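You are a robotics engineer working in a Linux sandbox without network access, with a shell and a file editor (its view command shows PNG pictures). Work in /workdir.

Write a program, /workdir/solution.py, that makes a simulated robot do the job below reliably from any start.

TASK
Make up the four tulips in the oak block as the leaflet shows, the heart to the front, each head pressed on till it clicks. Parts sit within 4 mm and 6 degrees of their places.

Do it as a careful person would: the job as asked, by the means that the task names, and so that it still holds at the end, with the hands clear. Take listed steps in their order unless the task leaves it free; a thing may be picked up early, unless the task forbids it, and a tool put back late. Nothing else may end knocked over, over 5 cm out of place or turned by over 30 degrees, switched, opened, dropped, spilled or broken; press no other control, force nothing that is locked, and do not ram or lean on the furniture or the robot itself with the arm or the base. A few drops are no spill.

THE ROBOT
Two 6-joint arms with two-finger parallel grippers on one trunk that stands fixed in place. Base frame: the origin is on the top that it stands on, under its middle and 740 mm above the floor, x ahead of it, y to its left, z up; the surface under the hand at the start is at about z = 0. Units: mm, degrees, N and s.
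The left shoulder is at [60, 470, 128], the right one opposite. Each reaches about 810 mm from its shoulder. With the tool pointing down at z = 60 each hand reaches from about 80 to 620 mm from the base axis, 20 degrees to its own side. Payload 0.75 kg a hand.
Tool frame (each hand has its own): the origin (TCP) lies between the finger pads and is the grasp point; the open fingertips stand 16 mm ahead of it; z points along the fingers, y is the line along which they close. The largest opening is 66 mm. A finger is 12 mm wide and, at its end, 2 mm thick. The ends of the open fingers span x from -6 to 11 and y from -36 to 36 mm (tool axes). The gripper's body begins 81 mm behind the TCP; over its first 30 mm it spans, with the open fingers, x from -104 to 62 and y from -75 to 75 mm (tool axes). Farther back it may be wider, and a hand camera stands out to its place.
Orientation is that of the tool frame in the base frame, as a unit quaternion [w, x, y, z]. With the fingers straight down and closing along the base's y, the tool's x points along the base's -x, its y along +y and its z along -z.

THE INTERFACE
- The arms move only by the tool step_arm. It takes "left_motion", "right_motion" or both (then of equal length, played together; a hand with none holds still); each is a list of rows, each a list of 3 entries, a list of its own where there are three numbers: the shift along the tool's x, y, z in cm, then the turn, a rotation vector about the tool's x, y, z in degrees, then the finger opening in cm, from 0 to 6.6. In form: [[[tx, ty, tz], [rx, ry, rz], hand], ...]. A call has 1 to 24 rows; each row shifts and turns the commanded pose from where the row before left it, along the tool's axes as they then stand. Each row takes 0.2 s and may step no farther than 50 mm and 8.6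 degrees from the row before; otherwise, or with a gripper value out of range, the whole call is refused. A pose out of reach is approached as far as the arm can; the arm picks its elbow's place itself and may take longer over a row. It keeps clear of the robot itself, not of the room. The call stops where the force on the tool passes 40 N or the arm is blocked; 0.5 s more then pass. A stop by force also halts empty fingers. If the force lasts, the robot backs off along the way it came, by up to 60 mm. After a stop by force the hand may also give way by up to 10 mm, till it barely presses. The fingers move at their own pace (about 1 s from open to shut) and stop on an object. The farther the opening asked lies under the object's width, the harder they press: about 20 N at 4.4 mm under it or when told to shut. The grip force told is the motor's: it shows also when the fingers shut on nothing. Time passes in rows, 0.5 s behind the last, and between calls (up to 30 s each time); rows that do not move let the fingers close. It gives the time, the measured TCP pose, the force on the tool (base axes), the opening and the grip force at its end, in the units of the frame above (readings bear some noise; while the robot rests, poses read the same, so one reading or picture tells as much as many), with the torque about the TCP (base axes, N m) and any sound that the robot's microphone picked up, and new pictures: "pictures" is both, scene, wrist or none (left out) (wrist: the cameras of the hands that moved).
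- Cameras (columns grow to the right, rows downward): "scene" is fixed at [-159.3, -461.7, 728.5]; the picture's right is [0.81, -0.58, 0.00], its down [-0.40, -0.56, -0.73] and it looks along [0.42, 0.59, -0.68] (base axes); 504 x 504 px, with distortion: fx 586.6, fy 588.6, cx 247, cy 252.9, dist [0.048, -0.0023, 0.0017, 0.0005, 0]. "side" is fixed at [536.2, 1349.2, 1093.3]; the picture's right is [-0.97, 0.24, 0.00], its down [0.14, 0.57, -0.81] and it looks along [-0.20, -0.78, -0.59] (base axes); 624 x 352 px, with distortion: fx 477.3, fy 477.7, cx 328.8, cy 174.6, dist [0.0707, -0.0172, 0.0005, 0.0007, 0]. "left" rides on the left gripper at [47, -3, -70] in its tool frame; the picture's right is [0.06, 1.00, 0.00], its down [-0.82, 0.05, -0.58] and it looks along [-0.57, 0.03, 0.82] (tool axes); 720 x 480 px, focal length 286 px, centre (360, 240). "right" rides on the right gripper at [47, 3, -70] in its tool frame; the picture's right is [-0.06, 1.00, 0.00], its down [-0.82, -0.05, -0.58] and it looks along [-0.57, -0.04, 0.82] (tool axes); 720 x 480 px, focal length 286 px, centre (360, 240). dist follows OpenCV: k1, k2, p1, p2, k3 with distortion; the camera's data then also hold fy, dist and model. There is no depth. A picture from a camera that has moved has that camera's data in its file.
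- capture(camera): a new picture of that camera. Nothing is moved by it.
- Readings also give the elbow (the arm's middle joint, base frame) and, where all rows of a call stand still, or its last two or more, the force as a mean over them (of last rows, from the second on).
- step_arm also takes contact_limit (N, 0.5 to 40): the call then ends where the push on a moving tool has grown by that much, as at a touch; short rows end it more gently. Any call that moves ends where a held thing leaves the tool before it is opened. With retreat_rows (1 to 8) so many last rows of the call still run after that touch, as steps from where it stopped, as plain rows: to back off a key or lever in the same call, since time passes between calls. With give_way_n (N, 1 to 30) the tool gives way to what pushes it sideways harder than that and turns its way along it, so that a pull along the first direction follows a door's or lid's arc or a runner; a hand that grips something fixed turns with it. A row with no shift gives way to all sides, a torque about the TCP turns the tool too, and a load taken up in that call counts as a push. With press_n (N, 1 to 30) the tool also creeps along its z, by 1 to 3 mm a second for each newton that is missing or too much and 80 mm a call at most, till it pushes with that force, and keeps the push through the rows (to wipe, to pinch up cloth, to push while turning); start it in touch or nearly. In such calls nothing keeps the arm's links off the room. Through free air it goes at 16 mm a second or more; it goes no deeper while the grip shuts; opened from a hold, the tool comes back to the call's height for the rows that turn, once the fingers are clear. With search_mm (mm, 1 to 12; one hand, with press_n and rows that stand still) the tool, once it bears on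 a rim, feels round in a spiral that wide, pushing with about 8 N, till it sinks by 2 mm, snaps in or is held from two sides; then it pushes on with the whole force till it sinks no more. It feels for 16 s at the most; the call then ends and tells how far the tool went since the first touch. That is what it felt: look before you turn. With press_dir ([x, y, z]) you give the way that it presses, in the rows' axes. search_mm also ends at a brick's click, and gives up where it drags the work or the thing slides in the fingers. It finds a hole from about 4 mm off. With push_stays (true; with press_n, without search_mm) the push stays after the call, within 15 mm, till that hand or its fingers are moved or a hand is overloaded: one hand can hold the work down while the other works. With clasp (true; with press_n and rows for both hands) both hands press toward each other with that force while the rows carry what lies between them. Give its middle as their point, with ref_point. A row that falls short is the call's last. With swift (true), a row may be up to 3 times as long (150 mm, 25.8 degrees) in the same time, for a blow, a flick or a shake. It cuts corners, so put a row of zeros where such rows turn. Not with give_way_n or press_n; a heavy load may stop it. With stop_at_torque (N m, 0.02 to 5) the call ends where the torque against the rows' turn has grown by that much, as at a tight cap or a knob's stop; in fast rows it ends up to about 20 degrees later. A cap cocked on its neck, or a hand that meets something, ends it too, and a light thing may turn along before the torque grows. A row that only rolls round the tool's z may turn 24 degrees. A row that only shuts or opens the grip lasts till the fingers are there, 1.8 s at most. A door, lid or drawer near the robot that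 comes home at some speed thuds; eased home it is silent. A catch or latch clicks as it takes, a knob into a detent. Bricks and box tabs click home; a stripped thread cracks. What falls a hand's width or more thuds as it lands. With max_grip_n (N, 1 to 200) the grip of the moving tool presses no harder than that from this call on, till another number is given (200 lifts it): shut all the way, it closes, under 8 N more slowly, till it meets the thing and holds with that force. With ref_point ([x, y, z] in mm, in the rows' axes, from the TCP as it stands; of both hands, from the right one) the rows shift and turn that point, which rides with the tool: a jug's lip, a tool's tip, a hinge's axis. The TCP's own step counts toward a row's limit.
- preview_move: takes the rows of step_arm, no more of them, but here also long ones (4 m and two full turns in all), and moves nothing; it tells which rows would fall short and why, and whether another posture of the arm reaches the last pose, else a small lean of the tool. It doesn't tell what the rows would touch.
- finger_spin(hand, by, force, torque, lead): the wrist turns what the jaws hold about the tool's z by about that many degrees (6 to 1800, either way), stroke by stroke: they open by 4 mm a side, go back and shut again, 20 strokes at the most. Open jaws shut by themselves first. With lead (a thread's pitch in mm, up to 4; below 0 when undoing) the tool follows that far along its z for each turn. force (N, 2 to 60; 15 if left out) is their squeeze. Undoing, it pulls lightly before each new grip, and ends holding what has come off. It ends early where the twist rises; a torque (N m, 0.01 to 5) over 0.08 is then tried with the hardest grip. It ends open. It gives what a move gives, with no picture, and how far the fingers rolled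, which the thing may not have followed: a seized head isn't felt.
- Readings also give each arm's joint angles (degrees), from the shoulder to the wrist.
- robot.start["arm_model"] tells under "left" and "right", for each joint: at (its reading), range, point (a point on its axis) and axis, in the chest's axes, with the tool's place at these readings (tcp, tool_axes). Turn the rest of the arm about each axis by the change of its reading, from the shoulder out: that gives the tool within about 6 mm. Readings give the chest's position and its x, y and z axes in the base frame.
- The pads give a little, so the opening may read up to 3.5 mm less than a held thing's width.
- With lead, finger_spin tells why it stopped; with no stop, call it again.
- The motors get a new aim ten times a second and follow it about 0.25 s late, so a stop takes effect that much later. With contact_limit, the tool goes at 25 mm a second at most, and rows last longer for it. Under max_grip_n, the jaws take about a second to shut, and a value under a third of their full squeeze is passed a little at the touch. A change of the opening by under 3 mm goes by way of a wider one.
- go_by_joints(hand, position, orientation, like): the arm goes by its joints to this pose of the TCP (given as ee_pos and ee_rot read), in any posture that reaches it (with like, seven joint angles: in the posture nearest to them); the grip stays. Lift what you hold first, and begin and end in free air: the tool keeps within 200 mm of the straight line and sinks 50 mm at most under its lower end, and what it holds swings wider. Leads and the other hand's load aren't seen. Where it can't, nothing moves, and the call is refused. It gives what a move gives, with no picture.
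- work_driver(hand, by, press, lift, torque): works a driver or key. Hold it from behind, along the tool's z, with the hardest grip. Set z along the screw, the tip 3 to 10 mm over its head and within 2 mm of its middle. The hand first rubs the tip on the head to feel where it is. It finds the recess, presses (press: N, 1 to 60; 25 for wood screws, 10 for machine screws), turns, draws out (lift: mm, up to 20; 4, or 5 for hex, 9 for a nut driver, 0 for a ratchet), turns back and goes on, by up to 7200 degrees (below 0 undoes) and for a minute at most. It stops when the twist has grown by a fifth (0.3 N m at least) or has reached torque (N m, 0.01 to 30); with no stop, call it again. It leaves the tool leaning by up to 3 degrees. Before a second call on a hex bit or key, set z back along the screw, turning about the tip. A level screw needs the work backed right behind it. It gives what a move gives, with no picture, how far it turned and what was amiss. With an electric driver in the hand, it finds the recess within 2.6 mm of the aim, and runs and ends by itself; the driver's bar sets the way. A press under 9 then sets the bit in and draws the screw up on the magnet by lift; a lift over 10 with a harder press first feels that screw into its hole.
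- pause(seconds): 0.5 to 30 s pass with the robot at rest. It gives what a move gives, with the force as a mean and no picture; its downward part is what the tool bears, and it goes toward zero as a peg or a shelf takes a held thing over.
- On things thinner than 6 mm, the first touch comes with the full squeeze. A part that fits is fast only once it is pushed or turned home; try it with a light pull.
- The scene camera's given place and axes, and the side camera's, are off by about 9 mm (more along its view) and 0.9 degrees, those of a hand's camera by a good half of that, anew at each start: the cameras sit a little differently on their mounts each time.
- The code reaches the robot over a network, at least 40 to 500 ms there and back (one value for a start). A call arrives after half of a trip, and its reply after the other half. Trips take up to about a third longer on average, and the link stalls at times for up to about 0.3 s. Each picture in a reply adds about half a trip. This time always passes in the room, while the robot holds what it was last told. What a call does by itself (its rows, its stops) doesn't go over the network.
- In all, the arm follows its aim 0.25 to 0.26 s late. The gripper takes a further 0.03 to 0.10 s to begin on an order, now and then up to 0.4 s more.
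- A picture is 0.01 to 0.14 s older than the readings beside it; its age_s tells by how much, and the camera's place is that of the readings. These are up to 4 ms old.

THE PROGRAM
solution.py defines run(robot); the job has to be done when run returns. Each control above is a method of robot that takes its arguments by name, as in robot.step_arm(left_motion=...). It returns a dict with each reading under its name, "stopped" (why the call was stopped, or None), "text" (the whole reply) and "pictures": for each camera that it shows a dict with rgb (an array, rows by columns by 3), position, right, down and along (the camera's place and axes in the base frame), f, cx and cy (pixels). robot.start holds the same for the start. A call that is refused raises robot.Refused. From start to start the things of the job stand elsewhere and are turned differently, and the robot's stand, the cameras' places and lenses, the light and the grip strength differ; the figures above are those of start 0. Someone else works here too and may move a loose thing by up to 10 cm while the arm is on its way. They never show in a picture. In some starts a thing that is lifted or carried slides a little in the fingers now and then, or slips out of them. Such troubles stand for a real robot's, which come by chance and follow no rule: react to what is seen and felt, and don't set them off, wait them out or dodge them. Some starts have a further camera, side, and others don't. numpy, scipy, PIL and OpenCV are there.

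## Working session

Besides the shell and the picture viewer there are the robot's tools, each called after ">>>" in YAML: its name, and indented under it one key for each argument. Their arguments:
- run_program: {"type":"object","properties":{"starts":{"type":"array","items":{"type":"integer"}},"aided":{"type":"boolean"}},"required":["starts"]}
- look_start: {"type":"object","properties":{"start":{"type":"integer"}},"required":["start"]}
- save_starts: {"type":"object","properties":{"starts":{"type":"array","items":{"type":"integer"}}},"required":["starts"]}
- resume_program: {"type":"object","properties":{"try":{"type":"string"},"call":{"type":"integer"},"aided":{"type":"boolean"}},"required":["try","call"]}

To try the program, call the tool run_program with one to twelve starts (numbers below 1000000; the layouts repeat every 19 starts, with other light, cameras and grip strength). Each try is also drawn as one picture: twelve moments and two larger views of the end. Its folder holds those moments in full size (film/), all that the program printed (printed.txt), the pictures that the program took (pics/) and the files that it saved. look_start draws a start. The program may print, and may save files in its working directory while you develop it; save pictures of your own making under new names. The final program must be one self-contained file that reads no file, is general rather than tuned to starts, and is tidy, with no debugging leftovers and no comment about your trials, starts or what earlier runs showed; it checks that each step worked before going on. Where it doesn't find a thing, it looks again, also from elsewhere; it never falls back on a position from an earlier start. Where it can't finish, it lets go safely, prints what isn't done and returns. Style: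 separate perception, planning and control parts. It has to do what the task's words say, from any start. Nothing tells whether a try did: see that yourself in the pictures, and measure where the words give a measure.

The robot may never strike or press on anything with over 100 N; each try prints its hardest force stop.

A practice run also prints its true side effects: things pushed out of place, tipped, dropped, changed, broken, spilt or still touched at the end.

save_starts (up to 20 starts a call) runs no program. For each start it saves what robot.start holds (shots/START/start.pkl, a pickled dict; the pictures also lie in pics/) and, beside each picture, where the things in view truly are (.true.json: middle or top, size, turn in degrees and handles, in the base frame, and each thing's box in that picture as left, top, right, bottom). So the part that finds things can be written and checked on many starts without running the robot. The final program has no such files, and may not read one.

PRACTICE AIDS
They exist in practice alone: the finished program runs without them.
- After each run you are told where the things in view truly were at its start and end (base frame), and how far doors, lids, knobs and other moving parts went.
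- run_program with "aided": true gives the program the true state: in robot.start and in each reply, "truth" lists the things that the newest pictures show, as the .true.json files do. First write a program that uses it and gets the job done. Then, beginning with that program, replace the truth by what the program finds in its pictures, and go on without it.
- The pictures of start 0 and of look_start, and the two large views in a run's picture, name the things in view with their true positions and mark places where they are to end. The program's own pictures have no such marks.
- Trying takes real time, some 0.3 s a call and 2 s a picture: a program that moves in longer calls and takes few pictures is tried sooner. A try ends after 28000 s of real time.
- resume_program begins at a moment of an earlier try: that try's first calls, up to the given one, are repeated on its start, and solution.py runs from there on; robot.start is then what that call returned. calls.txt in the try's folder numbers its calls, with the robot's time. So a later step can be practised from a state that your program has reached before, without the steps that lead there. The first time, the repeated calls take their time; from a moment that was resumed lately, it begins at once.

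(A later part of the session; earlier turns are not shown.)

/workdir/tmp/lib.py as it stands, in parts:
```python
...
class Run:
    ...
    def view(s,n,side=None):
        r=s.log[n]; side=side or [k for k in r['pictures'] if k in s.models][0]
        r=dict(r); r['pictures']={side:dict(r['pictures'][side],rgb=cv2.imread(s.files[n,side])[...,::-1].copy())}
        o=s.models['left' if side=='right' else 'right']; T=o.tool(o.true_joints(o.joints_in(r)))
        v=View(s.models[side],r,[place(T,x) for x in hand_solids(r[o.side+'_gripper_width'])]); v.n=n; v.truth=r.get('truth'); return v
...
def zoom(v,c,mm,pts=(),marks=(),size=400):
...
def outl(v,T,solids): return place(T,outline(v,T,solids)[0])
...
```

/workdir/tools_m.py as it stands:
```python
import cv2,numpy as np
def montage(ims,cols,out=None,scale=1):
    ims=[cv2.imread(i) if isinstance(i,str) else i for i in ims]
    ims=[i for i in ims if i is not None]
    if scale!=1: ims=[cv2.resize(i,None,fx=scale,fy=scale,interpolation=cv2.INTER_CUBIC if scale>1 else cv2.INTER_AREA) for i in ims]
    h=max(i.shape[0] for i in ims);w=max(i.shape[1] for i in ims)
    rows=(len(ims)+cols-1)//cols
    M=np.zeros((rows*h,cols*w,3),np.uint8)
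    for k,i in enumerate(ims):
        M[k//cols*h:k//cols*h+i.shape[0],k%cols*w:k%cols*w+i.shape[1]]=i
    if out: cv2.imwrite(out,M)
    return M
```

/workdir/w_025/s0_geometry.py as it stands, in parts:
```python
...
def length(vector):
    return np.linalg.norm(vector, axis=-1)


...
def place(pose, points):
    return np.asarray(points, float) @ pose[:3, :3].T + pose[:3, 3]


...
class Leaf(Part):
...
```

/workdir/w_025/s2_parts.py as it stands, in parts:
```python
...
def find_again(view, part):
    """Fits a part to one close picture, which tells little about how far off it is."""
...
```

```bash
cd /workdir; for s in 14 10; do echo == $s; awk '/CHECKPOINT stem 4/{f=1} f' runs/026_start$s/notes.txt | grep -E "SETBACK|again|found|grasp|CHECK|gripped|end cpu" | cut -c1-190 | head -50; done; for s in 17 18; do echo == $s; grep -E "SETBACK|CHECK|end cpu" runs/026_start$s/notes.txt | cut -c1-150; done
```

```text
== 14
293 t884 CHECKPOINT stem 4
293 t884 grasp [[-16.67, right, leaf 4, [9, 30, 7.50, 12, 3.69, 0.00]]]
297 t909 again 0.38 0.87 T[ 440.6 -185.9   12.3] z[0.04 0.01 1.  ] x[ 0.97  0.26 -0.04]
297 t909 SETBACK thread_leaf [0] the leaf 4 is no longer where it was
314 t962 found leaf 4 T[ 439.6 -185.7   12.3] z[0.05 0.01 1.  ] x[ 0.97  0.26 -0.05]
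314 t962 grasp [[-19.43, right, leaf 4, [9, 30, 7.50, 12, 4.93, 0.00]]]
318 t990 again 0.34 0.44 T[ 440.  -185.9   12.6] z[0.04 0.01 1.  ] x[ 0.96  0.26 -0.04]
318 t990 SETBACK thread_leaf [0] the leaf 4 is no longer where it was
336 t1046 found leaf 4 T[ 439.6 -185.5   12. ] z[0.05 0.01 1.  ] x[ 0.97  0.26 -0.05]
336 t1046 grasp [[-19.25, right, leaf 4, [9, 30, 7.50, 12, 5.07, 0.00]]]
340 t1075 again 0.34 0.73 T[ 440.1 -186.    12.4] z[0.04 0.01 1.  ] x[ 0.96  0.26 -0.04]
340 t1075 SETBACK thread_leaf [0] the leaf 4 is no longer where it was
357 t1130 found leaf 4 T[ 439.4 -185.8   12.1] z[0.05 0.01 1.  ] x[ 0.97  0.25 -0.05]
357 t1130 grasp [[-17.68, right, leaf 4, [9, 30, 7.50, 12, 4.66, 0.00]]]
361 t1159 again 0.33 0.87 T[ 440.1 -186.1   12.6] z[0.05 0.02 1.  ] x[ 0.97  0.25 -0.05]
361 t1159 SETBACK thread_leaf [0] the leaf 4 is no longer where it was
378 t1212 found leaf 4 T[ 439.5 -185.6   12.1] z[0.05 0.01 1.  ] x[ 0.97  0.25 -0.05]
378 t1212 grasp [[-19.02, right, leaf 4, [7, 30, 7.50, 12, 5.82, 0.00]]]
382 t1241 again 0.32 0.91 T[ 440.2 -186.2   12.5] z[0.04 0.02 1.  ] x[ 0.97  0.26 -0.05]
382 t1241 SETBACK thread_leaf [0] the leaf 4 is no longer where it was
399 t1295 found leaf 4 T[ 439.7 -185.8   12. ] z[0.05 0.01 1.  ] x[ 0.97  0.25 -0.05]
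399 t1295 grasp [[-17.95, right, leaf 4, [9, 30, 7.50, 12, 5.03, 0.00]]]
403 t1327 again 0.34 0.89 T[ 440.4 -186.1   12.6] z[0.04 0.02 1.  ] x[ 0.97  0.25 -0.05]
403 t1327 SETBACK thread_leaf [0] the leaf 4 is no longer where it was
420 t1380 found leaf 4 T[ 439.6 -185.5   12.2] z[0.05 0.01 1.  ] x[ 0.97  0.25 -0.05]
420 t1380 grasp [[-18.14, right, leaf 4, [9, 30, 7.50, 12, 4.73, 0.00]]]
424 t1408 again 0.33 0.81 T[ 440.2 -186.    12.6] z[0.04 0.01 1.  ] x[ 0.96  0.26 -0.05]
424 t1408 SETBACK thread_leaf [0] the leaf 4 is no longer where it was
441 t1462 found leaf 4 T[ 439.4 -185.7   12.1] z[0.05 0.01 1.  ] x[ 0.97  0.25 -0.05]
441 t1462 grasp [[-18.47, right, leaf 4, [9, 30, 7.50, 12, 4.86, 0.00]]]
445 t1491 again 0.34 0.50 T[ 439.8 -185.9   12.4] z[0.04 0.01 1.  ] x[ 0.97  0.26 -0.05]
445 t1491 SETBACK thread_leaf [0] the leaf 4 is no longer where it was
447 t1500 end cpu 434.23 MB 233 wall 1900.92
== 10
271 t807 CHECKPOINT stem 4
271 t807 grasp [[-13.15, right, leaf 2, [11, 80, -52.50, 12, 3.57, 0.00]]]
276 t832 again 0.86 0.72 T[352.3 -51.6  15.6] z[-0.96 -0.15  0.24] x[-0.07 -0.69 -0.72]
280 t841 gripped 13.40 [0.32 0.87 0.12]
375 t1130 CHECKPOINT leaf 1
375 t1130 grasp [[-14.03, right, leaf 3, [9, 38, 0.00, 9, 3.58, 0.00]]]
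380 t1163 again 0.28 4.21 T[ 392.9 -118.1   11.7] z[ 0.07 -0.04  1.  ] x[ 0.98  0.21 -0.06]
380 t1163 SETBACK thread_leaf [1] the leaf 3 is no longer where it was
398 t1220 found leaf 3 T[ 393.2 -122.8   11.1] z[0.05 0.01 1.  ] x[ 0.97  0.24 -0.05]
398 t1220 grasp [[-14.19, right, leaf 3, [9, 38, 0.00, 12, 5.00, 0.00]]]
402 t1247 again 0.21 7.72 T[ 391.7 -114.4   11.4] z[ 0.06 -0.08  0.99] x[ 0.98  0.19 -0.05]
402 t1247 SETBACK thread_leaf [1] the leaf 3 is no longer where it was
419 t1302 found leaf 3 T[ 393.4 -122.9   11. ] z[0.05 0.01 1.  ] x[ 0.97  0.24 -0.05]
419 t1302 grasp [[-14.76, right, leaf 3, [7, 38, 0.00, 12, 5.25, 0.00]]]
423 t1331 again 0.21 8.08 T[ 391.9 -114.3   11.3] z[ 0.06 -0.08  0.99] x[ 0.98  0.19 -0.05]
423 t1331 SETBACK thread_leaf [1] the leaf 3 is no longer where it was
441 t1389 found leaf 3 T[ 393.3 -123.1   11.4] z[0.05 0.01 1.  ] x[ 0.97  0.24 -0.05]
441 t1389 grasp [[-14.43, right, leaf 3, [7, 38, 0.00, 12, 5.03, 0.00]]]
445 t1416 again 0.22 6.94 T[ 391.5 -115.9   10.8] z[ 0.06 -0.07  1.  ] x[ 0.98  0.19 -0.05]
445 t1416 SETBACK thread_leaf [1] the leaf 3 is no longer where it was
463 t1476 found leaf 3 T[ 392.9 -123.    11.4] z[0.05 0.01 1.  ] x[ 0.97  0.24 -0.05]
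463 t1476 grasp [[-14.99, right, leaf 3, [9, 38, 0.00, 12, 5.84, 0.00]]]
467 t1501 again 0.24 2.13 T[ 392.5 -120.8   11.5] z[ 0.06 -0.    1.  ] x[ 0.97  0.23 -0.06]
467 t1501 SETBACK thread_leaf [1] the leaf 3 is no longer where it was
485 t1560 found leaf 3 T[ 393.1 -122.8   11.1] z[0.05 0.01 1.  ] x[ 0.97  0.24 -0.05]
485 t1560 grasp [[-14.88, right, leaf 3, [7, 38, 0.00, 12, 5.44, 0.00]]]
489 t1588 again 0.22 7.81 T[ 391.9 -114.4   11.7] z[ 0.07 -0.08  0.99] x[ 0.98  0.19 -0.05]
489 t1588 SETBACK thread_leaf [1] the leaf 3 is no longer where it was
507 t1646 found leaf 3 T[ 393.  -122.8   11.2] z[0.05 0.01 1.  ] x[ 0.97  0.24 -0.05]
507 t1646 grasp [[-15.87, right, leaf 3, [9, 38, 0.00, 9, 5.80, 0.00]]]
511 t1675 again 0.23 6.96 T[ 391.8 -115.2   11.5] z[ 0.07 -0.07  1.  ] x[ 0.98  0.19 -0.05]
511 t1675 SETBACK thread_leaf [1] the leaf 3 is no longer where it was
529 t1733 found leaf 3 T[ 393.  -122.8   11.4] z[0.05 0.01 1.  ] x[ 0.97  0.24 -0.05]
529 t1733 grasp [[-14.49, right, leaf 3, [9, 38, 0.00, 12, 5.28, 0.00]]]
533 t1760 again 0.24 7.75 T[ 391.5 -114.4   11.7] z[ 0.07 -0.08  0.99] x[ 0.98  0.19 -0.06]
533 t1760 SETBACK thread_leaf [1] the leaf 3 is no longer where it was
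535 t1771 end cpu 514.29 MB 237 wall 2234.94
== 17
86 t272 CHECKPOINT looking over the table
189 t578 CHECKPOINT turning the block
225 t696 CHECKPOINT stem 1
259 t784 CHECKPOINT stem 2
320 t925 CHECKPOINT stem 3
367 t1040 CHECKPOINT stem 4
436 t1260 CHECKPOINT leaf 1
513 t1463 CHECKPOINT leaf 2
584 t1664 CHECKPOINT leaf 4
677 t1936 CHECKPOINT leaf 3
706 t2022 SETBACK press_head [0] the pink head would not go on
731 t2072 CHECKPOINT the pink head
775 t2176 CHECKPOINT the white head
867 t2373 CHECKPOINT the red head
914 t2476 CHECKPOINT the yellow head
1136 t3127 CHECKPOINT setting the tulips right
1137 t3133 end cpu 769.72 MB 234 wall 4048.01
== 18
169 t616 CHECKPOINT looking over the table
246 t839 CHECKPOINT turning the block
293 t991 SETBACK insert_stem [0] the 161 mm stem stood too high
296 t999 CHECKPOINT stem 1
333 t1097 CHECKPOINT stem 2
365 t1189 CHECKPOINT stem 3
394 t1272 CHECKPOINT stem 4
477 t1572 SETBACK thread_leaf [0] the leaf 4 is not to be found
555 t1854 SETBACK thread_leaf [0] the leaf 4 is not to be found
627 t2119 SETBACK thread_leaf [0] the leaf 4 is not to be found
708 t2416 SETBACK thread_leaf [0] the leaf 4 is not to be found
782 t2680 SETBACK thread_leaf [0] the leaf 4 is not to be found
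854 t2942 SETBACK thread_leaf [0] the leaf 4 is not to be found
989 t3415 CHECKPOINT leaf 1
1072 t3668 CHECKPOINT leaf 2
1077 t3687 SETBACK thread_leaf [3] the leaf 3 is no longer where it was
1173 t3979 CHECKPOINT leaf 4
1240 t4181 CHECKPOINT leaf 3
1283 t4292 CHECKPOINT the pink head
1365 t4473 CHECKPOINT the white head
1469 t4723 SETBACK press_head [3] the red head would not go on
1492 t4787 SETBACK press_head [3] the red head would not go on
1511 t4841 SETBACK press_head [3] the red head would not go on
1574 t5016 CHECKPOINT the red head
1638 t5166 CHECKPOINT the yellow head
1988 t6194 CHECKPOINT setting the tulips right
1989 t6200 end cpu 732.24 MB 254 wall 6749.37
```

```bash
cd /workdir && sed -n 1,370p w/s2_parts.py
```

```text
# =============================================================================================
# Perception: the loose parts
# =============================================================================================

def outline(view, pose, solids, spacing=3.0):
    """Points on the outline that convex solids have together in a picture, and its outward normals."""
    points, pixels, normals, owners, hulls = [], [], [], [], []
    for k, solid in enumerate(solids):
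        corners = view.project(place(pose, solid))
        order = cv2.convexHull(corners.astype(np.float32), returnPoints=False).ravel()
        order = np.r_[order, order[0]]
        sides = np.diff(corners[order], axis=0)
        outward = unit(sides[:, ::-1] * (1, -1))
        walked = np.r_[0.0, np.cumsum(length(sides))]
        stops = np.linspace(0.0, walked[-1], int(min(walked[-1] / spacing, 150)) + 4)[:-1] + 0.01
        side = np.minimum(np.searchsorted(walked, stops) - 1, len(sides) - 1)
        share = ((stops - walked[side]) / (length(sides[side]) + 1e-9))[:, None]
        points.append(solid[order[side]] * (1 - share) + solid[order[side + 1]] * share)
        pixels.append(corners[order[side]] + sides[side] * share)
        normals.append(outward[side])
        owners.append(np.full(len(stops), k))
        hulls.append((outward, (outward * corners[order[:-1]]).sum(1)))
    points, pixels, normals, owners = map(np.concatenate, (points, pixels, normals, owners))
    free = view.pick(view.open, pixels) & ((place(pose, points) - view.eye) @ view.camera[:3, 2] > 20)
    for k, (outward, limits) in enumerate(hulls):
        free &= (owners == k) | (((pixels + 0.8 * normals) @ outward.T - limits).max(1) > 0)
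    return points[free], normals[free]


def green_edge(inside, outside):
    """Weighs the steps from a green part to something else."""
    return np.clip(greenness(inside) / 0.04, 0, 1) * np.clip((0.08 - greenness(outside)) / 0.06, 0, 1)


def is_green(colour):
    return greenness(colour) > 0.03


def paleness(colour):
    """0 on wood and coloured things, rising to 1 on white ones."""
    brightest = colour.max(-1)
    return np.clip((colour.min(-1) / (brightest + 1.0) - 0.62) / 0.25, 0, 1) * np.clip((brightest - 70.0) / 40.0, 0, 1)


def petal_tints(colour):
    """How much pixel values have the tint of each head, from 0 to 1."""
    red, green, blue = np.moveaxis(colour + 6.0, -1, 0)
    reddish = (green < 0.48 * red) & (blue < 0.52 * red) & (blue > 0.72 * green)
    pinkish = (blue - green > 0.02 * red) & (green < 0.91 * red) & (red > 60) & ~reddish
    yellowish = (blue < 0.45 * green + np.maximum(green - 215.0, 0.0) * 1.5) & (green > 0.66 * red) & (green < 1.03 * red)
    whitish = np.clip(2.0 * blue / np.maximum(red, green) - 1.0, 0, 1) * np.clip((red - 60.0) / 40.0, 0, 1) * ~pinkish
    return {"red": 1.0 * reddish, "pink": 1.0 * pinkish, "yellow": 1.0 * yellowish, "white": whitish}


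def petal_likeness(name, colour):
    """How much pixel values look like petals of this colour, from 0 to 1. Glints and shadows count a little."""
    tints = petal_tints(colour)
    if name == "white":
        return tints[name]
    kin = 0.0 if name == "yellow" else 0.4 * (tints["red"] + tints["pink"])
    return np.maximum(np.maximum(tints[name], kin), 0.5 * paleness(colour) * (colour[..., 0] > 225))


def green_mask(view):
    """The pixels of green parts, without their glints and bores."""
    mask = cv2.morphologyEx(is_green(view.colour).astype(np.uint8), cv2.MORPH_CLOSE, np.ones((2, 2), np.uint8))
    _, labels, stats, _ = cv2.connectedComponentsWithStats(1 - mask, connectivity=4)
    return (mask > 0) | (stats[:, cv2.CC_STAT_AREA] < 150)[labels]


class Evidence:
    """Maps, made from several pictures, by which costs(poses, probes) judges many poses of a part at once."""

    def improve(self, pose, probes, spread, pivot=None):
        """A random search round a pose; returns the best pose and its cost."""
        random = np.random.default_rng(0)
        pivot = shifted(pose, pose[:3, :3] @ probes[0, :3]) if pivot is None else pivot
        spread = np.array(spread, float)
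        changes = np.zeros((1, 6))
        for shrink in (1.0, 0.6, 0.35, 0.2, 0.1):
            changes = np.vstack([changes, changes[random.integers(len(changes), size=700)]
                                 + random.normal(size=(700, 6)) * spread * shrink])
            poses = pivot @ screws(changes) @ inverse(pivot) @ pose
            costs = self.costs(poses, probes) + 0.01 * ((changes / spread) ** 2).sum(1)
            order = np.argsort(costs)
            changes = changes[order[:10]]
        return poses[order[0]], costs[order[0]]


class Petals(Evidence):
    """Maps of how much several pictures look like one head's petals."""

    AROUND = np.array([heading(angle)[:2] for angle in range(0, 360, 20)])

    def __init__(self, views, colour):
        self.views = views
        self.maps = [np.where(view.open, petal_likeness(colour, view.colour), np.nan) for view in views]
        self.greens = [np.where(view.open, is_green(view.colour), 0.5) for view in views]
        self.tints = []
        for view in views:
            tints = petal_tints(view.colour)
            foreign = sum(tint for name, tint in tints.items() if name not in (colour, "white")) * (view.colour[..., 0] > 135)
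            self.tints.append(np.where(view.open, np.minimum(2.0 * tints[colour], 1.0) - foreign, 0.4))

    def costs(self, poses, _probes=None):
        """From 0 where petals fill a head's outline and end at it, to 3 where nothing is to be seen of it."""
        axes, feet, scores = poses[:, None, :3, 2], poses[:, None, :3, 3], []
        for view, image, green, tint in zip(self.views, self.maps, self.greens, self.tints):
            sight = unit(feet + HEAD_MIDDLE * axes - view.eye)
            right = unit(np.cross(view.camera[:3, 1], sight))
            outward = self.AROUND[:, :1] * right + self.AROUND[:, 1:] * np.cross(sight, right)
            lengthwise = (outward * axes).sum(-1, keepdims=True)
            radial = outward - lengthwise * axes
            section = BULB[(lengthwise * BULB[:, 0] + length(radial)[..., None] * BULB[:, 1]).argmax(-1)]
            rim = feet + section[..., :1] * axes + section[..., 1:] * unit(radial)
            inner, near_in, near_out, outer = (view.pick(image, view.project(rim + outward * band)) for band in (-4.5, -1.5, 1.5, 4.5))
            steps = np.clip(np.stack([inner - outer, near_in - near_out]) / 0.2, -1, 1)
            # The socket shows unless the petals are turned toward the camera.
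            bare = np.clip(((sight * axes).sum(-1)[:, 0] + 0.6) / 0.3, 0, 1)
            socket = view.pick(green, view.project(feet + 2.5 * axes + 3.0 * outward[:, ::3])).mean(1)
            stain = np.clip(0.5 - view.pick(tint, view.project(rim - 8.0 * outward)).mean(1), 0, 1)
            scores.append(0.8 * np.nan_to_num(steps, nan=0.35).mean((0, 2)) + 0.2 * (bare * socket + (1 - bare) * 0.6) - stain)
        return 3.0 * (1.0 - np.mean(scores, 0))

    def seeds(self, region, count):
        """The places in a region that look most like the middle of a head."""
        grid = box_corners(np.arange(0.0, 700.0, 5.0), np.arange(-600.0, 600.0, 5.0), [0.0])
        grid = np.vstack([grid[region(grid)] + Z * height for height in (16.0, 27.0, 39.0, 60.0)])
        scores = np.zeros(len(grid))
        for view, image, tint in zip(self.views, self.maps, self.tints):
            pixels, scales = view.project(grid)[:, None], view.focal / length(grid - view.eye)[:, None, None]
            inner, outer = (view.pick(image, pixels + scales * self.AROUND[::2] * radius) for radius in (11.0, 31.0))
            stain = np.clip(0.5 - view.pick(tint, pixels + scales * self.AROUND[::2] * 9.0).mean(1), 0, 1)
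            scores += (np.nan_to_num(np.clip((inner - outer) / 0.3, -1, 1), nan=0.2).mean(1) - stain) / len(self.views)
        return grid[spread_out(grid, -scores, 20.0, count, -0.2)]


class Silhouettes(Evidence):
    """Several pictures' green masks, as maps of the distance to their outlines."""

    def __init__(self, views):
        self.views, self.maps = views, []
        for view in views:
            mask = green_mask(view)
            outside, inside = (cv2.distanceTransform(some.astype(np.uint8), cv2.DIST_L2, 5)
                               for some in (~mask, mask | ~view.open))
            self.maps.append(np.where(view.open, np.where(mask, 0.5 - inside, outside - 0.5), np.nan))

    def excess(self, centres, radii):
        """For each picture, how far balls stand out of the mask; nan where they are hidden."""
        for view, distances in zip(self.views, self.maps):
            depths = (centres - view.eye) @ view.camera[:3, 2]
            yield view.pick(distances, view.project(centres)) * np.where(depths > 20, depths, np.nan) / view.focal + radii

    def costs(self, poses, probes):
        """How badly a part at each of these poses would fill the masks; about 0.4 if it is there."""
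        centres = np.einsum("nij,kj->nki", poses[:, :3, :3], probes[:, :3]) + poses[:, None, :3, 3]
        costs = [np.where(np.isnan(excess), 1.3, np.clip(excess, 0, 4) + 0.4 * np.clip(-excess, 0, 5))
                 for excess in self.excess(centres, probes[:, 3])]
        return np.mean(costs, (0, 2))

    def seeds(self, radius, heights, region, count):
        """Places in a region where a ball of this radius fits into the masks."""
        points = []
        for view, distances in zip(self.views, self.maps):
            inside = np.nan_to_num(-distances).astype(np.float32)
            ridge = (inside >= cv2.dilate(inside, np.ones((5, 5), np.uint8)) - 0.3) & (inside > 0.4 * radius)
            pixels = np.argwhere(ridge)[:, ::-1]
            pixels = pixels[region(view.on_level(pixels, 15.0))]
            pixels = pixels[::max(1, len(pixels) // 600)]
            points += [view.on_level(pixels, height) for height in heights]
        points = np.vstack(points)
        poses = np.tile(np.eye(4), (len(points), 1, 1))
        poses[:, :3, 3] = points
        costs = self.costs(poses, balls((0, 0, 0), radius))
        return points[spread_out(points, costs, 0.6 * radius, count, 2.5)]


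def screws(sixes):
    poses = np.tile(np.eye(4), (len(sixes), 1, 1))
    poses[:, :3, :3] = Rotation.from_rotvec(sixes[:, :3], degrees=True).as_matrix()
    poses[:, :3, 3] = sixes[:, 3:]
    return poses


def spread_out(points, costs, spacing, count, limit):
    """The numbers of the cheapest points that lie apart from each other."""
    order, chosen = np.argsort(costs), []
    order = order[costs[order] < limit]
    while len(order) and len(chosen) < count:
        chosen.append(order[0])
        order = order[length(points[order] - points[order[0]]) > spacing]
    return np.array(chosen, int)


def attitudes(tilts, spacing, spins):
    """Axes that lean by each of these tilts to all sides, with each of these spins."""
    return np.array([turn(np.cross(Z, heading(side)) * tilt) @ turn(Z * spin) for tilt in tilts for spin in spins
                     for side in np.linspace(0, 360, int(360 * math.sin(math.radians(tilt)) / spacing) + 2)[1:]])


def fit_part(views, part, pose, spread, reaches=(5, 3, 2), pivot=None, any_edge=0.0):
    """Fits a part's outline to the edges in the pictures. any_edge is the weight of those that don't look like a head's."""

    def petal_edge(inside, outside):
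        step = petal_likeness(part.colour, inside) - petal_likeness(part.colour, outside)
        return np.maximum(green_edge(inside, outside), np.clip(4 * step, any_edge, 1))

    def observe(pose, reach):
        marks, sought = [], 0
        for view in views:
            points, normals = outline(view, pose, part.solids)
            sought += len(points)
            if len(points) and part.colour == "green":
                marks.append(find_edges(view, pose, points, normals, reach, green_edge))
            elif len(points):
                # Petals are uneven, so their marks count for less than the socket's.
                some = find_edges(view, pose, points, normals, reach + 1.5 * view.scale(pose[:3, 3]), petal_edge)
                weights = np.where(length(some.points[:, :2]) < SOCKET_RADIUS + 0.1, 1.0, 0.4 / view.scale(pose[:3, 3]))
                marks.append(some._replace(normals=some.normals * weights[:, None]))
        return marks, sought

    return fit_pose(pose, observe, spread, reaches, pivot)


def seen_twice(fit):
    return sum(len(marks.points) > 12 for marks in fit.marks) >= 2


def around(spot, radius):
    """A test for points that lie within this distance of a spot on the table."""
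    return lambda points: length(points[:, :2] - np.asarray(spot)[:2]) < radius


def find_leaves(views, region, count):
    """Looks for leaves that stand or lie in a region; returns the good fits, the best first."""
    leaf, silhouettes = Leaf(0), Silhouettes(views)
    collar = frame(origin=Z * COLLAR_HEIGHT / 2)
    seeds = silhouettes.seeds(COLLAR_RADIUS, np.arange(5.0, 60.0, 2.0), region, 25 * count)
    standing, lying = attitudes([0], 9, range(0, 360, 10)), attitudes(range(60, 111, 10), 9, range(0, 360, 24))
    signature = leaf.probes[[0, -1, -5, -6], :3]
    guesses = []
    for seed, axes in itertools.product(seeds, (standing, lying)):
        poses = np.tile(frame(origin=seed), (len(axes), 1, 1))
        poses[:, :3, :3] = axes
        poses = poses @ inverse(collar)
        for probes, keep in ((leaf.probes[-6:-4], 250), (leaf.probes, 8)):
            costs = silhouettes.costs(poses, probes)
            order = np.argsort(costs)[:keep]
            poses, costs = poses[order], costs[order]
        guesses += zip(poses, costs)

    def distinct(guesses, spacing, most):
        keys = np.array([place(pose, signature).ravel() for pose, _ in guesses])
        return [guesses[k][0] for k in spread_out(keys, np.array([cost for _, cost in guesses]), spacing, most, 2.6)]

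    def is_new(pose):
        spine = np.vstack([Z * 9, BLADE_SECTIONS[2::2, 1]])
        return all(np.sort(length(place(pose, spine)[:, None] - place(fit.pose, spine)).min(1))[1] > 7 for fit in found)

    found = []
    for _ in range(count + 2):
        tried = distinct(guesses, 14.0, 8)
        rough = [silhouettes.improve(pose, leaf.probes, [5, 5, 14, 2, 2, 2], pose @ collar) for pose in tried]
        rough = [(pose, cost) for pose, cost in rough if is_new(pose) and place(pose, leaf.bulk[:, :3])[:, 2].min() > -7]
        fits = [fit_part(views, leaf, pose, [3, 3, 6, 2, 2, 2], pivot=pose @ collar) for pose in distinct(rough, 6.0, 4)]
        for fit in sorted(fits, key=lambda fit: -fit.support):
            if fit.support > 0.55 and seen_twice(fit) and is_new(fit.pose):
                found.append(fit)
        guesses = [(pose, cost) for pose, cost in guesses if is_new(pose) and not any(pose is other for other in tried)]
        if len(found) >= count:
            break
    return sorted(found, key=lambda fit: -fit.support)[:count]


def find_head(views, head, region):
    """Looks for a head that stands, lies or leans in a region; returns its fit or None."""
    petals, back, found = Petals(views, head.colour), frame(origin=-Z * HEAD_MIDDLE), []
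    for seed, (tilts, play, rarity) in itertools.product(petals.seeds(region, 4), (
            ([0], 1.5, 0.0), ([HEAD_LYING], 2.0, 0.0), ([30, 60, 135, 175], 8.0, 0.3))):
        poses = np.array([frame(axes, seed + shift) for axes in attitudes(tilts, 18, [0]) for shift in box_corners(*[(-5, 0, 5)] * 3)]) @ back
        pose = poses[petals.costs(poses).argmin()]
        middle = place(pose, Z * HEAD_MIDDLE)
        pose, cost = petals.improve(pose, head.probes, [play, play, 10, 3, 3, 3], flat_frame(*middle[:2], 0.0, middle[2]))
        found.append((cost + rarity, pose))
    cost, pose = min(found, key=lambda pair: pair[0], default=(3.0, None))
    return Fit(pose, [], 1.0 - cost / 3.0) if cost < 1.7 else None


def trace_stem(view, line):
    """Where a stem's foot and shoulder are along a line's z axis; None unless one green and one white end are seen."""
    stations = np.arange(-260.0, 260.0, 0.5)
    points = place(line, stations[:, None] * Z)
    sideways = unit(np.cross(line[:3, 2], line[:3, 3] - view.eye))
    colours, *sides = (view.sample(view.colour, view.project(points + sideways * k)) for k in (0.0, -5.5, 5.5))
    # The pin and glints are whiter than what lies on both sides of them.
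    green, white, seen = is_green(colours), colours[:, 2] - np.maximum(*sides)[:, 2] > 30.0, view.shows(points)
    stem = cv2.medianBlur(((green | white) & seen).astype(np.uint8)[None], 7)
    stem = cv2.morphologyEx(stem, cv2.MORPH_CLOSE, np.ones((1, 31), np.uint8))[0]
    middle = len(stations) // 2
    first, last = middle - np.argmin(stem[middle::-1]), middle + np.argmin(stem[middle:])
    if first < 20 or last > len(stations) - 20 or not (seen[first - 8:first].all() and seen[last:last + 8].all()):
        return None
    pins = [(white & ~green)[k:k + 8].mean() > 0.55 for k in (first + 1, last - 8)]
    if pins[0] == pins[1]:
        return None
    return (stations[first], stations[last] - PIN_LENGTH) if pins[1] else (stations[last], stations[first] + PIN_LENGTH)


def green_lines(view, distances):
    """Yields the end pixels of the thin, straight green things in a picture, the plainest first."""
    inside = np.nan_to_num(-distances).astype(np.float32)
    ridge = ((inside >= cv2.dilate(inside, np.ones((3, 3), np.uint8)) - 0.6) & (inside > 0) & (inside < 7)).astype(np.uint8)
    for _ in range(10):
        lines = cv2.HoughLines(ridge, 1.5, math.radians(0.5), 35)
        if lines is None:
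            return
        offset, angle = lines.reshape(-1, 2)[0]
        normal, pixels = np.array([math.cos(angle), math.sin(angle)]), np.argwhere(ridge)[:, ::-1]
        pixels = pixels[np.abs(pixels @ normal - offset) < 2.5]
        pixels = pixels[np.argsort(pixels @ (normal[1], -normal[0]))]
        run = max(np.split(pixels, np.flatnonzero(length(np.diff(pixels, axis=0)) > 22) + 1), key=len)
        ridge[run[:, 1], run[:, 0]] = 0
        if length(run[-1] - run[0]) > 35:
            direction = np.linalg.svd(run - run.mean(0), full_matrices=False)[2][0]
            yield run.mean(0) + np.outer((run[[0, -1]] - run.mean(0)) @ direction, direction)


def lift_line(silhouettes, view, ends):
    """A frame in the middle of the line in space that fits all pictures best, with z along it, and its length."""
    heights = np.r_[3.0:51.0:2.0, 52.0:120.0:4.0]
    firsts, lasts = (np.array([view.on_level(pixel, height) for height in heights]) for pixel in ends)
    firsts, lasts = np.repeat(firsts, len(heights), 0), np.tile(lasts, (len(heights), 1))
    # These poses stretch the z axis to reach from one end to the other.
    poses = np.tile(np.eye(4), (len(firsts), 1, 1))
    poses[:, :3, 2], poses[:, :3, 3] = lasts - firsts, firsts
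    rarity = np.minimum(np.abs(lasts - firsts)[:, 2] / 40, 0.35) + 0.1 * ~np.isin(firsts[:, 2].round(), (3, REST_STEMS))
    best = (silhouettes.costs(poses, balls(np.linspace(0.05 * Z, 0.95 * Z, 14), STEM_RADIUS)) + rarity).argmin()
    return frame(turn_onto(Z, lasts[best] - firsts[best]), (firsts[best] + lasts[best]) / 2), length(lasts[best] - firsts[best])


def find_stems(views, stems):
    """The fits of those of these stems that lie in the pictures."""
    found, silhouettes = {}, Silhouettes(views)
    for view, distances in zip(views, silhouettes.maps):
        for ends in green_lines(view, distances):
            line, size = lift_line(silhouettes, view, ends)
            if not 60 < size < 260 or any(length(place(inverse(fit.pose) @ line, np.outer((-25, 25), Z))[:, :2]).max() < 5 for fit in found.values()):
                continue
            back = frame(origin=-Z * 0.4 * size)
            guess, _ = silhouettes.improve(line @ back, Stem(0.8 * size).probes, [0.7, 0.7, 0.01, 0.7, 0.7, 0.01], line)
            line = fit_sides(views, guess, 0.0, 0.8 * size, [0.3, 0.3, 0.01, 0.4, 0.4, 0.01], (4, 2)).pose @ inverse(back)
            traces = np.array([trace for other in views if (trace := trace_stem(other, line))]).reshape(-1, 2)
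            spans = traces[:, 1] - traces[:, 0]
            if abs(np.sign(spans).sum()) < max(len(spans), 1):
                continue
            # Where a foot is hidden, the stem looks shorter than it is.
            foot, shoulder = np.median(traces[np.abs(spans) > np.abs(spans).max() - 12], 0)
            stem = min(stems, key=lambda stem: abs(stem.shoulder - abs(shoulder - foot)))
            if abs(stem.shoulder - abs(shoulder - foot)) < 8:
                pose = line @ frame(turn(X * (0 if shoulder > foot else 180)), Z * (foot + shoulder) / 2)
                fit = fit_part(views, stem, pose @ frame(origin=-Z * stem.shoulder / 2), [0.1, 0.1, 0.01, 0.3, 0.3, 2], (3, 2))
                if fit.support > (found[stem].support if stem in found else 0.4) and seen_twice(fit):
                    found[stem] = fit
    return found


def on_the_table(stem, pose):
```

```bash
cd /workdir && sed -n 378,645p w/s2_parts.py | grep -n "def find_again" -A28; cat tmp/lib.py; ls runs/026_start14/pics | tail -5; grep -E "^(29[3-7]) " runs/026_start14/notes.txt | cut -c1-150
```

```text
201:def find_again(view, part):
202-    """Fits a part to one close picture, which tells little about how far off it is."""
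203-    middle = place(part.pose, part.probes[0, :3])
204-    pivot = frame(turn_onto(Z, middle - view.eye), middle)
205-    guess = part.pose
206-    if part.colour == "green":
207-        guess, _ = Silhouettes([view]).improve(guess, part.probes, [0.3, 0.3, 1, 3, 3, 0.01], pivot)
208-    return fit_part([view], part, guess, [0.2, 0.2, 1, 3, 3, 0.05], (8, 4, 2), pivot)
209-
210-
211-def fit_closely(views, part, pose, spread):
212-    """Fits a part to close pictures, whose cameras are then made to agree on its place."""
213-    fit = fit_part(views, part, pose, spread, (8, 5))
214-    for _ in range(2):
215-        middle = fit.pose @ frame(origin=part.probes[:, :3].mean(0))
216-        for view in views:
217-            alone = fit_part([view], part, fit.pose, [0.01, 0.01, 0.01, 1, 1, 1], (4, 2), middle).pose
218-            view.align(middle[:3, 3], view.project(place(alone, part.probes[:, :3].mean(0))))
219-        fit = fit_part(views, part, fit.pose, spread, (4, 2, 2), middle)
220-    return fit
221-
222-
223-def head_aside(view, block, number, head):
224-    """A level direction across the view, and how far a fitted head's middle lies that way from over its hole; or None."""
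225-    stem = Stem(STEM_LENGTHS[number])
226-    upright = frame(origin=place(block, HOLES[number]) + Z * (stem.shoulder - HOLE_DEPTH))
227-    middle = place(upright, Z * HEAD_MIDDLE)
228-    pivot, across = frame(turn_onto(Z, middle - view.eye), upright[:3, 3]), unit(np.cross(Z, middle - view.eye))
229-    fit = fit_part([view], head, upright, [0.1, 0.1, 2, 3, 3, 0.05], (12, 7, 4, 2), pivot)
import sys,glob,pickle,json,time,os
sys.path.insert(0,'/workdir')
from tools_m import montage
for _f in sorted(glob.glob('/workdir/w/s[0-9]*.py')): exec(compile(open(_f).read(),_f,'exec'))
np.set_printoptions(precision=2, suppress=True, linewidth=170)
def truth(r,name):
    for t in r.get('truth',[]):
        if t['name']==name: return t
def draw(view,fits=(),pts=(),scale=1,flip=False):
    im=cv2.resize(view.rgb[...,::-1].copy(),None,fx=scale,fy=scale,interpolation=cv2.INTER_CUBIC)
    def dot(p,c,r=1): cv2.circle(im,tuple(np.round(np.clip((p+.5)*scale-.5,-9e3,9e3)).astype(int)),r,c,-1)
    for f in fits:
        if f is None: continue
        for m in f.marks:
            if m.view is view:
                for p in m.pixels: dot(p,(255,0,255))
    for P in pts:
        for p in view.project(np.atleast_2d(P)): dot(p,(255,255,0))
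    return im[::-1,::-1].copy() if flip else im
class Run:
    def __init__(s,d):
        s.d=sorted(glob.glob(f'/workdir/runs/{d}*'),key=len)[0] if not d.startswith('/') else d; D=pickle.load(open(s.d+'/log.pkl','rb')); s.log=[dict(pictures={},n=i) for i in range(D['log'][0]['n'])]+D['log']; s.notes=D['notes']
        ms=[n for n in s.notes if n[1]=='models']
        if ms:
            s.models={}
            for d in ms[0][2]: m=ArmModel.__new__(ArmModel); m.__dict__.update(d); s.models[m.side]=m
        else: s.models={k:ArmModel(k,s.log[0]) for k in('left','right')}
        s.files={}
        for k in s.models:
            fs=sorted(glob.glob(s.d+f'/pics/*_{k}.png'),key=lambda f:int(os.path.basename(f).split('_')[0])); ns=[r['n'] for r in s.log if k in r['pictures']]
            s.files.update({(n,k):f for n,f in zip(ns[::-1],fs[::-1])})
        c=[n for n in s.notes if n[1]=='calibrate']
        if c: s.models['left'].errors,s.models['right'].errors=c[-1][3]; s.ncal=c[-1][0]; s.block=c[-1][4]
    def view(s,n,side=None):
        r=s.log[n]; side=side or [k for k in r['pictures'] if k in s.models][0]
        r=dict(r); r['pictures']={side:dict(r['pictures'][side],rgb=cv2.imread(s.files[n,side])[...,::-1].copy())}
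        o=s.models['left' if side=='right' else 'right']; T=o.tool(o.true_joints(o.joints_in(r)))
        v=View(s.models[side],r,[place(T,x) for x in hand_solids(r[o.side+'_gripper_width'])]); v.n=n; v.truth=r.get('truth'); return v
    def shots(s,a=1,b=10**9): return [(r['n'],k) for r in s.log if a<=r['n']<=b for k in r['pictures'] if k in s.models]
    def true(s,name,n=None):
        for r in s.log[:None if n is None else n+1][::-1]:
            t=truth(r,name)
            if t: return t
def note(*a): pass
def zoom(v,c,mm,pts=(),marks=(),size=400):
    q=v.project(c); k=size/2/(mm*v.scale(c)); h=size/2
    im=cv2.warpAffine(v.rgb[...,::-1].copy(),np.array([[-k,0,h+q[0]*k],[0,-k,h+q[1]*k]]),(size,size),flags=cv2.INTER_CUBIC)
    for P in pts:
        for u in v.project(np.atleast_2d(P)): cv2.circle(im,tuple(np.round(np.clip(h-(u-q)*k,-9e3,9e3)).astype(int)),1,(255,0,255),-1)
    for m in marks:
        if m.view is v:
            for u in m.pixels: cv2.circle(im,tuple(np.round(h-(u-q)*k).astype(int)),1,(255,255,0),-1)
    return im
def outl(v,T,solids): return place(T,outline(v,T,solids)[0])
def plot(series,title='',size=(260,215)):
    W,H=size; im=np.full((H,W,3),255,np.uint8); xs=np.concatenate([s[0] for s in series]); ys=np.concatenate([s[1] for s in series])
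    x0,x1,y0,y1=xs.min(),xs.max()+1e-6,ys.min(),ys.max()+1e-6
    f=lambda x,y:(int(8+(x-x0)/(x1-x0)*(W-16)),int(H-18-(y-y0)/(y1-y0)*(H-42)))
    cv2.line(im,f(0,y0),f(0,y1),(200,200,200)); cv2.line(im,f(x0,0),f(x1,0),(200,200,200))
    for (x,y),c in zip(series,((200,0,0),(0,0,220),(0,150,0))):
        P=[f(a,b) for a,b in zip(x,y)]
        for a,b in zip(P,P[1:]): cv2.line(im,a,b,c)
        for a in P: cv2.circle(im,a,2,c,-1)
    cv2.putText(im,title,(4,13),0,.42,(0,0,0)); cv2.putText(im,'x %.2f..%.2f y %.2f..%.2f'%(x0,x1,y0,y1),(4,H-4),0,.42,(0,0,0)); cv2.rectangle(im,(0,0),(W-1,H-1),(0,0,0))
    return im
def load_job(run,n):
    class U(pickle.Unpickler):
        def persistent_load(s,k): return None if k=='@robot' else globals()[k]
    return U(open('/workdir/runs/%s/ck_%d.pkl'%(run,n),'rb')).load()
494_right.png
496_right.json
496_right.png
501_right.json
501_right.png
293 t884 stem excess 1.65
293 t884 CHECKPOINT stem 4
293 t884 grasp [[-16.67, right, leaf 4, [9, 30, 7.50, 12, 3.69, 0.00]]]
297 t909 again 0.38 0.87 T[ 440.6 -185.9   12.3] z[0.04 0.01 1.  ] x[ 0.97  0.26 -0.04]
297 t909 SETBACK thread_leaf [0] the leaf 4 is no longer where it was
```

```bash
cd /workdir/tmp && cat > ag.py <<'EOF'
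from lib import *
ims=[]
for d,n in (('026_start14',297),('026_start10',402),('026_start18',1077)):
    R=Run(d); v=R.view(n); nt=[x for x in R.notes if x[0]==n and x[1]=='again'][0]
    leaf=Leaf(1); prev=[x for x in R.notes if x[0]<n and x[1]=='found']
    leaf.pose=prev[-1][3] if prev and d!='026_start18' else nt[4]
    fit=find_again(v,leaf); print(d,fit.support)
    c=place(leaf.pose,leaf.probes[:,:3].mean(0))
    ims+= [zoom(v,c,55,size=500), zoom(v,c,55,pts=[outl(v,leaf.pose,leaf.solids)],marks=fit.marks,size=500)]
cv2.imwrite('ag.png',np.vstack([np.hstack(ims[::2]),np.hstack(ims[1::2])]))
EOF
python3 ag.py
```

```text
026_start14 0.38372093023255816
026_start10 0.21428571428571427
026_start18 0.0
```

View /workdir/tmp/ag.png

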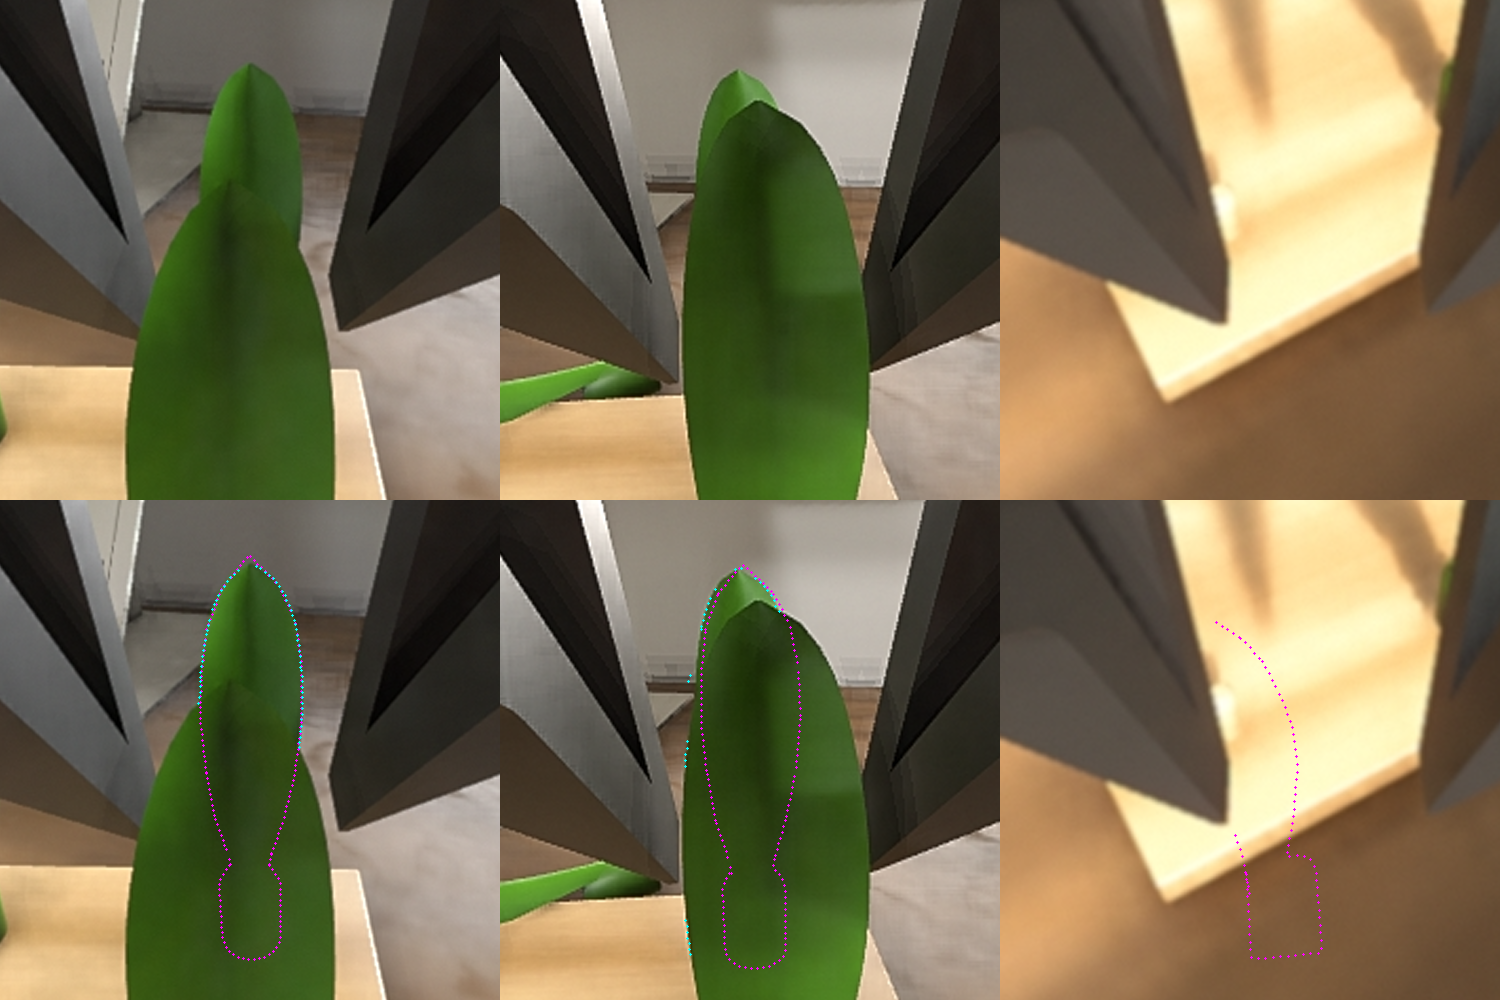

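```bash
cd /workdir && grep -E "parts|board|survey" runs/026_start18/notes.txt | cut -c1-1400; awk '$1>=394 && $1<=1175' runs/026_start18/notes.txt | grep -E "SETBACK|again|found|grasp|CHECK|gripped|put down| leaf " | cut -c1-190 | head -60; cd tmp; python3 - <<'EOF'
from lib import *
R=Run('026_start18'); last={}
seen=[]
for r in R.log[:1180]:
    for t in r.get('truth') or []:
        if t['name']=='tulip leaf':
            c=np.array(t['centre'])
            if c[2]<60 and all(length(c-x)>4 for x in seen): seen.append(c); print(r['n'],t['centre'],t['yaw'],t['tilt'])
EOF
```

```text
169 t616 board T[255.1 -71.    1.7] z[0. 0. 1.] x[ 0.99 -0.16  0.  ]
169 t616 survey T[476.6 104.9   0. ] z[0. 0. 1.] x[1.   0.03 0.  ]
169 t616 parts [[161 mm stem, T[261.  321.7  21.4] z[ 0.96 -0.28  0.01] x[ 0.08  0.26 -0.96]], [211 mm stem, T[259.3 405.5  22.2] z[ 0.96 -0.28  0.  ] x[ 0.08  0.27 -0.96]], [186 mm stem, T[283.5 440.1  22.4] z[ 0.96 -0.28 -0.  ] x[ 0.08  0.27 -0.96]], [136 mm stem, T[284.2 356.6  21.6] z[ 0.96 -0.28  0.  ] x[ 0.08  0.26 -0.96]], [leaf 1, T[326.4 -65.3  19.4] z[-0.6   0.77  0.22] x[-0.55 -0.2  -0.81]], [leaf 2, T[ 399.5 -135.7   11.7] z[-0.77  0.55  0.33] x[-0.53 -0.25 -0.81]], [leaf 3, T[ 398.9 -137.4   10.1] z[-0.77  0.56  0.3 ] x[-0.51 -0.25 -0.82]], [leaf 4, None], [pink head, T[152.3 -87.4  10.2] z[ 0.02 -0.02  1.  ] x[ 1.   -0.02 -0.02]], [white head, T[235.9 -19.5  15.3] z[ 0.   -0.01  1.  ] x[ 1. -0. -0.]], [yellow head, T[163.6 -23.9  13.2] z[-0.02 -0.    1.  ] x[1.   0.05 0.02]], [red head, T[216.3 -97.   10.2] z[-0.01 -0.05  1.  ] x[0.99 0.11 0.02]]]
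394 t1272 CHECKPOINT stem 4
477 t1572 SETBACK thread_leaf [0] the leaf 4 is not to be found
555 t1854 SETBACK thread_leaf [0] the leaf 4 is not to be found
627 t2119 SETBACK thread_leaf [0] the leaf 4 is not to be found
708 t2416 SETBACK thread_leaf [0] the leaf 4 is not to be found
782 t2680 SETBACK thread_leaf [0] the leaf 4 is not to be found
854 t2942 SETBACK thread_leaf [0] the leaf 4 is not to be found
920 t3182 found leaf 4 T[357.3 -57.7  11.8] z[ 0.06 -0.    1.  ] x[ 0.98 -0.17 -0.06]
920 t3182 grasp [[-5.39, left, leaf 1, [11, 58, -37.50, 12, 3.14, 0.00]]]
926 t3209 again 0.95 2.62 T[329.2 -64.9  17.2] z[-0.6   0.76  0.24] x[-0.56 -0.18 -0.81]
930 t3217 gripped 12.10 [ 0.35 -0.23  1.09]
967 t3336 leaf 0 12.41 0.81 21.81 -90.78 T[400.7 182.7  45.4] z[0.06 0.03 1.  ] x[ 0.93  0.37 -0.06]
967 t3336 truth leaf [414.00, 186.00, 85.00] dir 22.00 tilt 4
989 t3415 leaf 0 0.12 0.81 34.10 -90.79 T[401.9 182.4  45.8] z[0.05 0.04 1.  ] x[ 0.83  0.56 -0.07]
989 t3415 truth leaf [414.00, 188.00, 85.00] dir 34.00 tilt 4
989 t3415 CHECKPOINT leaf 1
989 t3415 grasp [[-4.45, right, leaf 2, [9, 73, -30.00, 9, 2.36, 0.00]]]
994 t3451 again 0.81 0.52 T[ 399.8 -137.7   10.1] z[-0.76  0.55  0.34] x[-0.53 -0.24 -0.81]
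997 t3457 gripped 12.60 [-0.32  0.41  0.06]
1043 t3585 leaf 1 97.85 0.81 51.61 -90.54 T[399.7 128.2  45.1] z[0.02 0.07 1.  ] x[ 0.62  0.78 -0.07]
1043 t3585 truth leaf [408.00, 138.00, 85.00] dir 52.00 tilt 4
1072 t3668 leaf 1 -2.40 0.76 151.71 -90.68 T[401.4 128.5  44.9] z[-0.03  0.03  1.  ] x[-0.88  0.47 -0.04]
1072 t3668 truth leaf [390.00, 134.00, 85.00] dir 150.00 tilt 3
1072 t3668 CHECKPOINT leaf 2
1072 t3668 grasp [[-2.16, right, leaf 3, [9, 73, -30.00, 9, 1.92, 0.00]]]
1077 t3687 again 0.00 8.28 T[ 394.2 -144.     9.9] z[-0.78  0.55  0.31] x[-0.51 -0.26 -0.82]
1077 t3687 SETBACK thread_leaf [3] the leaf 3 is no longer where it was
1093 t3735 found leaf 3 T[ 281.  -111.4   12.2] z[ 0.06 -0.01  1.  ] x[ 0.99 -0.15 -0.06]
1093 t3735 grasp [[-4.87, left, leaf 4, [9, 38, -15.00, 12, 3.05, 0.00]]]
1098 t3763 again 0.78 1.95 T[357.2 -55.5  12.2] z[ 0.07 -0.04  1.  ] x[ 0.99 -0.1  -0.07]
1101 t3769 gripped 12.80 [ 0.29  0.91 -0.27]
1130 t3848 leaf 3 -44.91 0.84 9.17 -90.73 T[398.3  20.9  45.1] z[0.1  0.01 0.99] x[ 0.98  0.16 -0.1 ]
1130 t3848 truth leaf [413.00, 21.00, 84.00] dir 9.00 tilt 6
1154 t3924 leaf 3 -7.20 0.62 -27.93 -90.13 T[398.   20.   45.1] z[ 0.08 -0.05  1.  ] x[ 0.88 -0.47 -0.09]
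1154 t3924 truth leaf [411.00, 11.00, 84.00] dir -28.00 tilt 5
1173 t3979 leaf 3 -1.72 0.77 -34.05 -90.77 T[399.3  19.9  44.7] z[ 0.06 -0.01  1.  ] x[ 0.83 -0.56 -0.06]
1173 t3979 truth leaf [409.00, 11.00, 85.00] dir -35.00 tilt 3
1173 t3979 CHECKPOINT leaf 4
1173 t3979 grasp [[-5.24, right, leaf 3, [11, 45, 172.50, 9, 2.21, 0.00]]]
0 [297.0, -37.0, 16.0] 46.0 77
0 [295.0, -115.0, 51.0] -100.0 3
0 [371.0, -61.0, 51.0] -100.0 3
0 [364.0, -117.0, 14.0] 65.0 70
931 [298.0, -35.0, 31.0] 43.0 76
932 [297.0, -34.0, 51.0] 43.0 75
998 [362.0, -119.0, 30.0] 66.0 69
999 [361.0, -120.0, 49.0] 66.0 69
```

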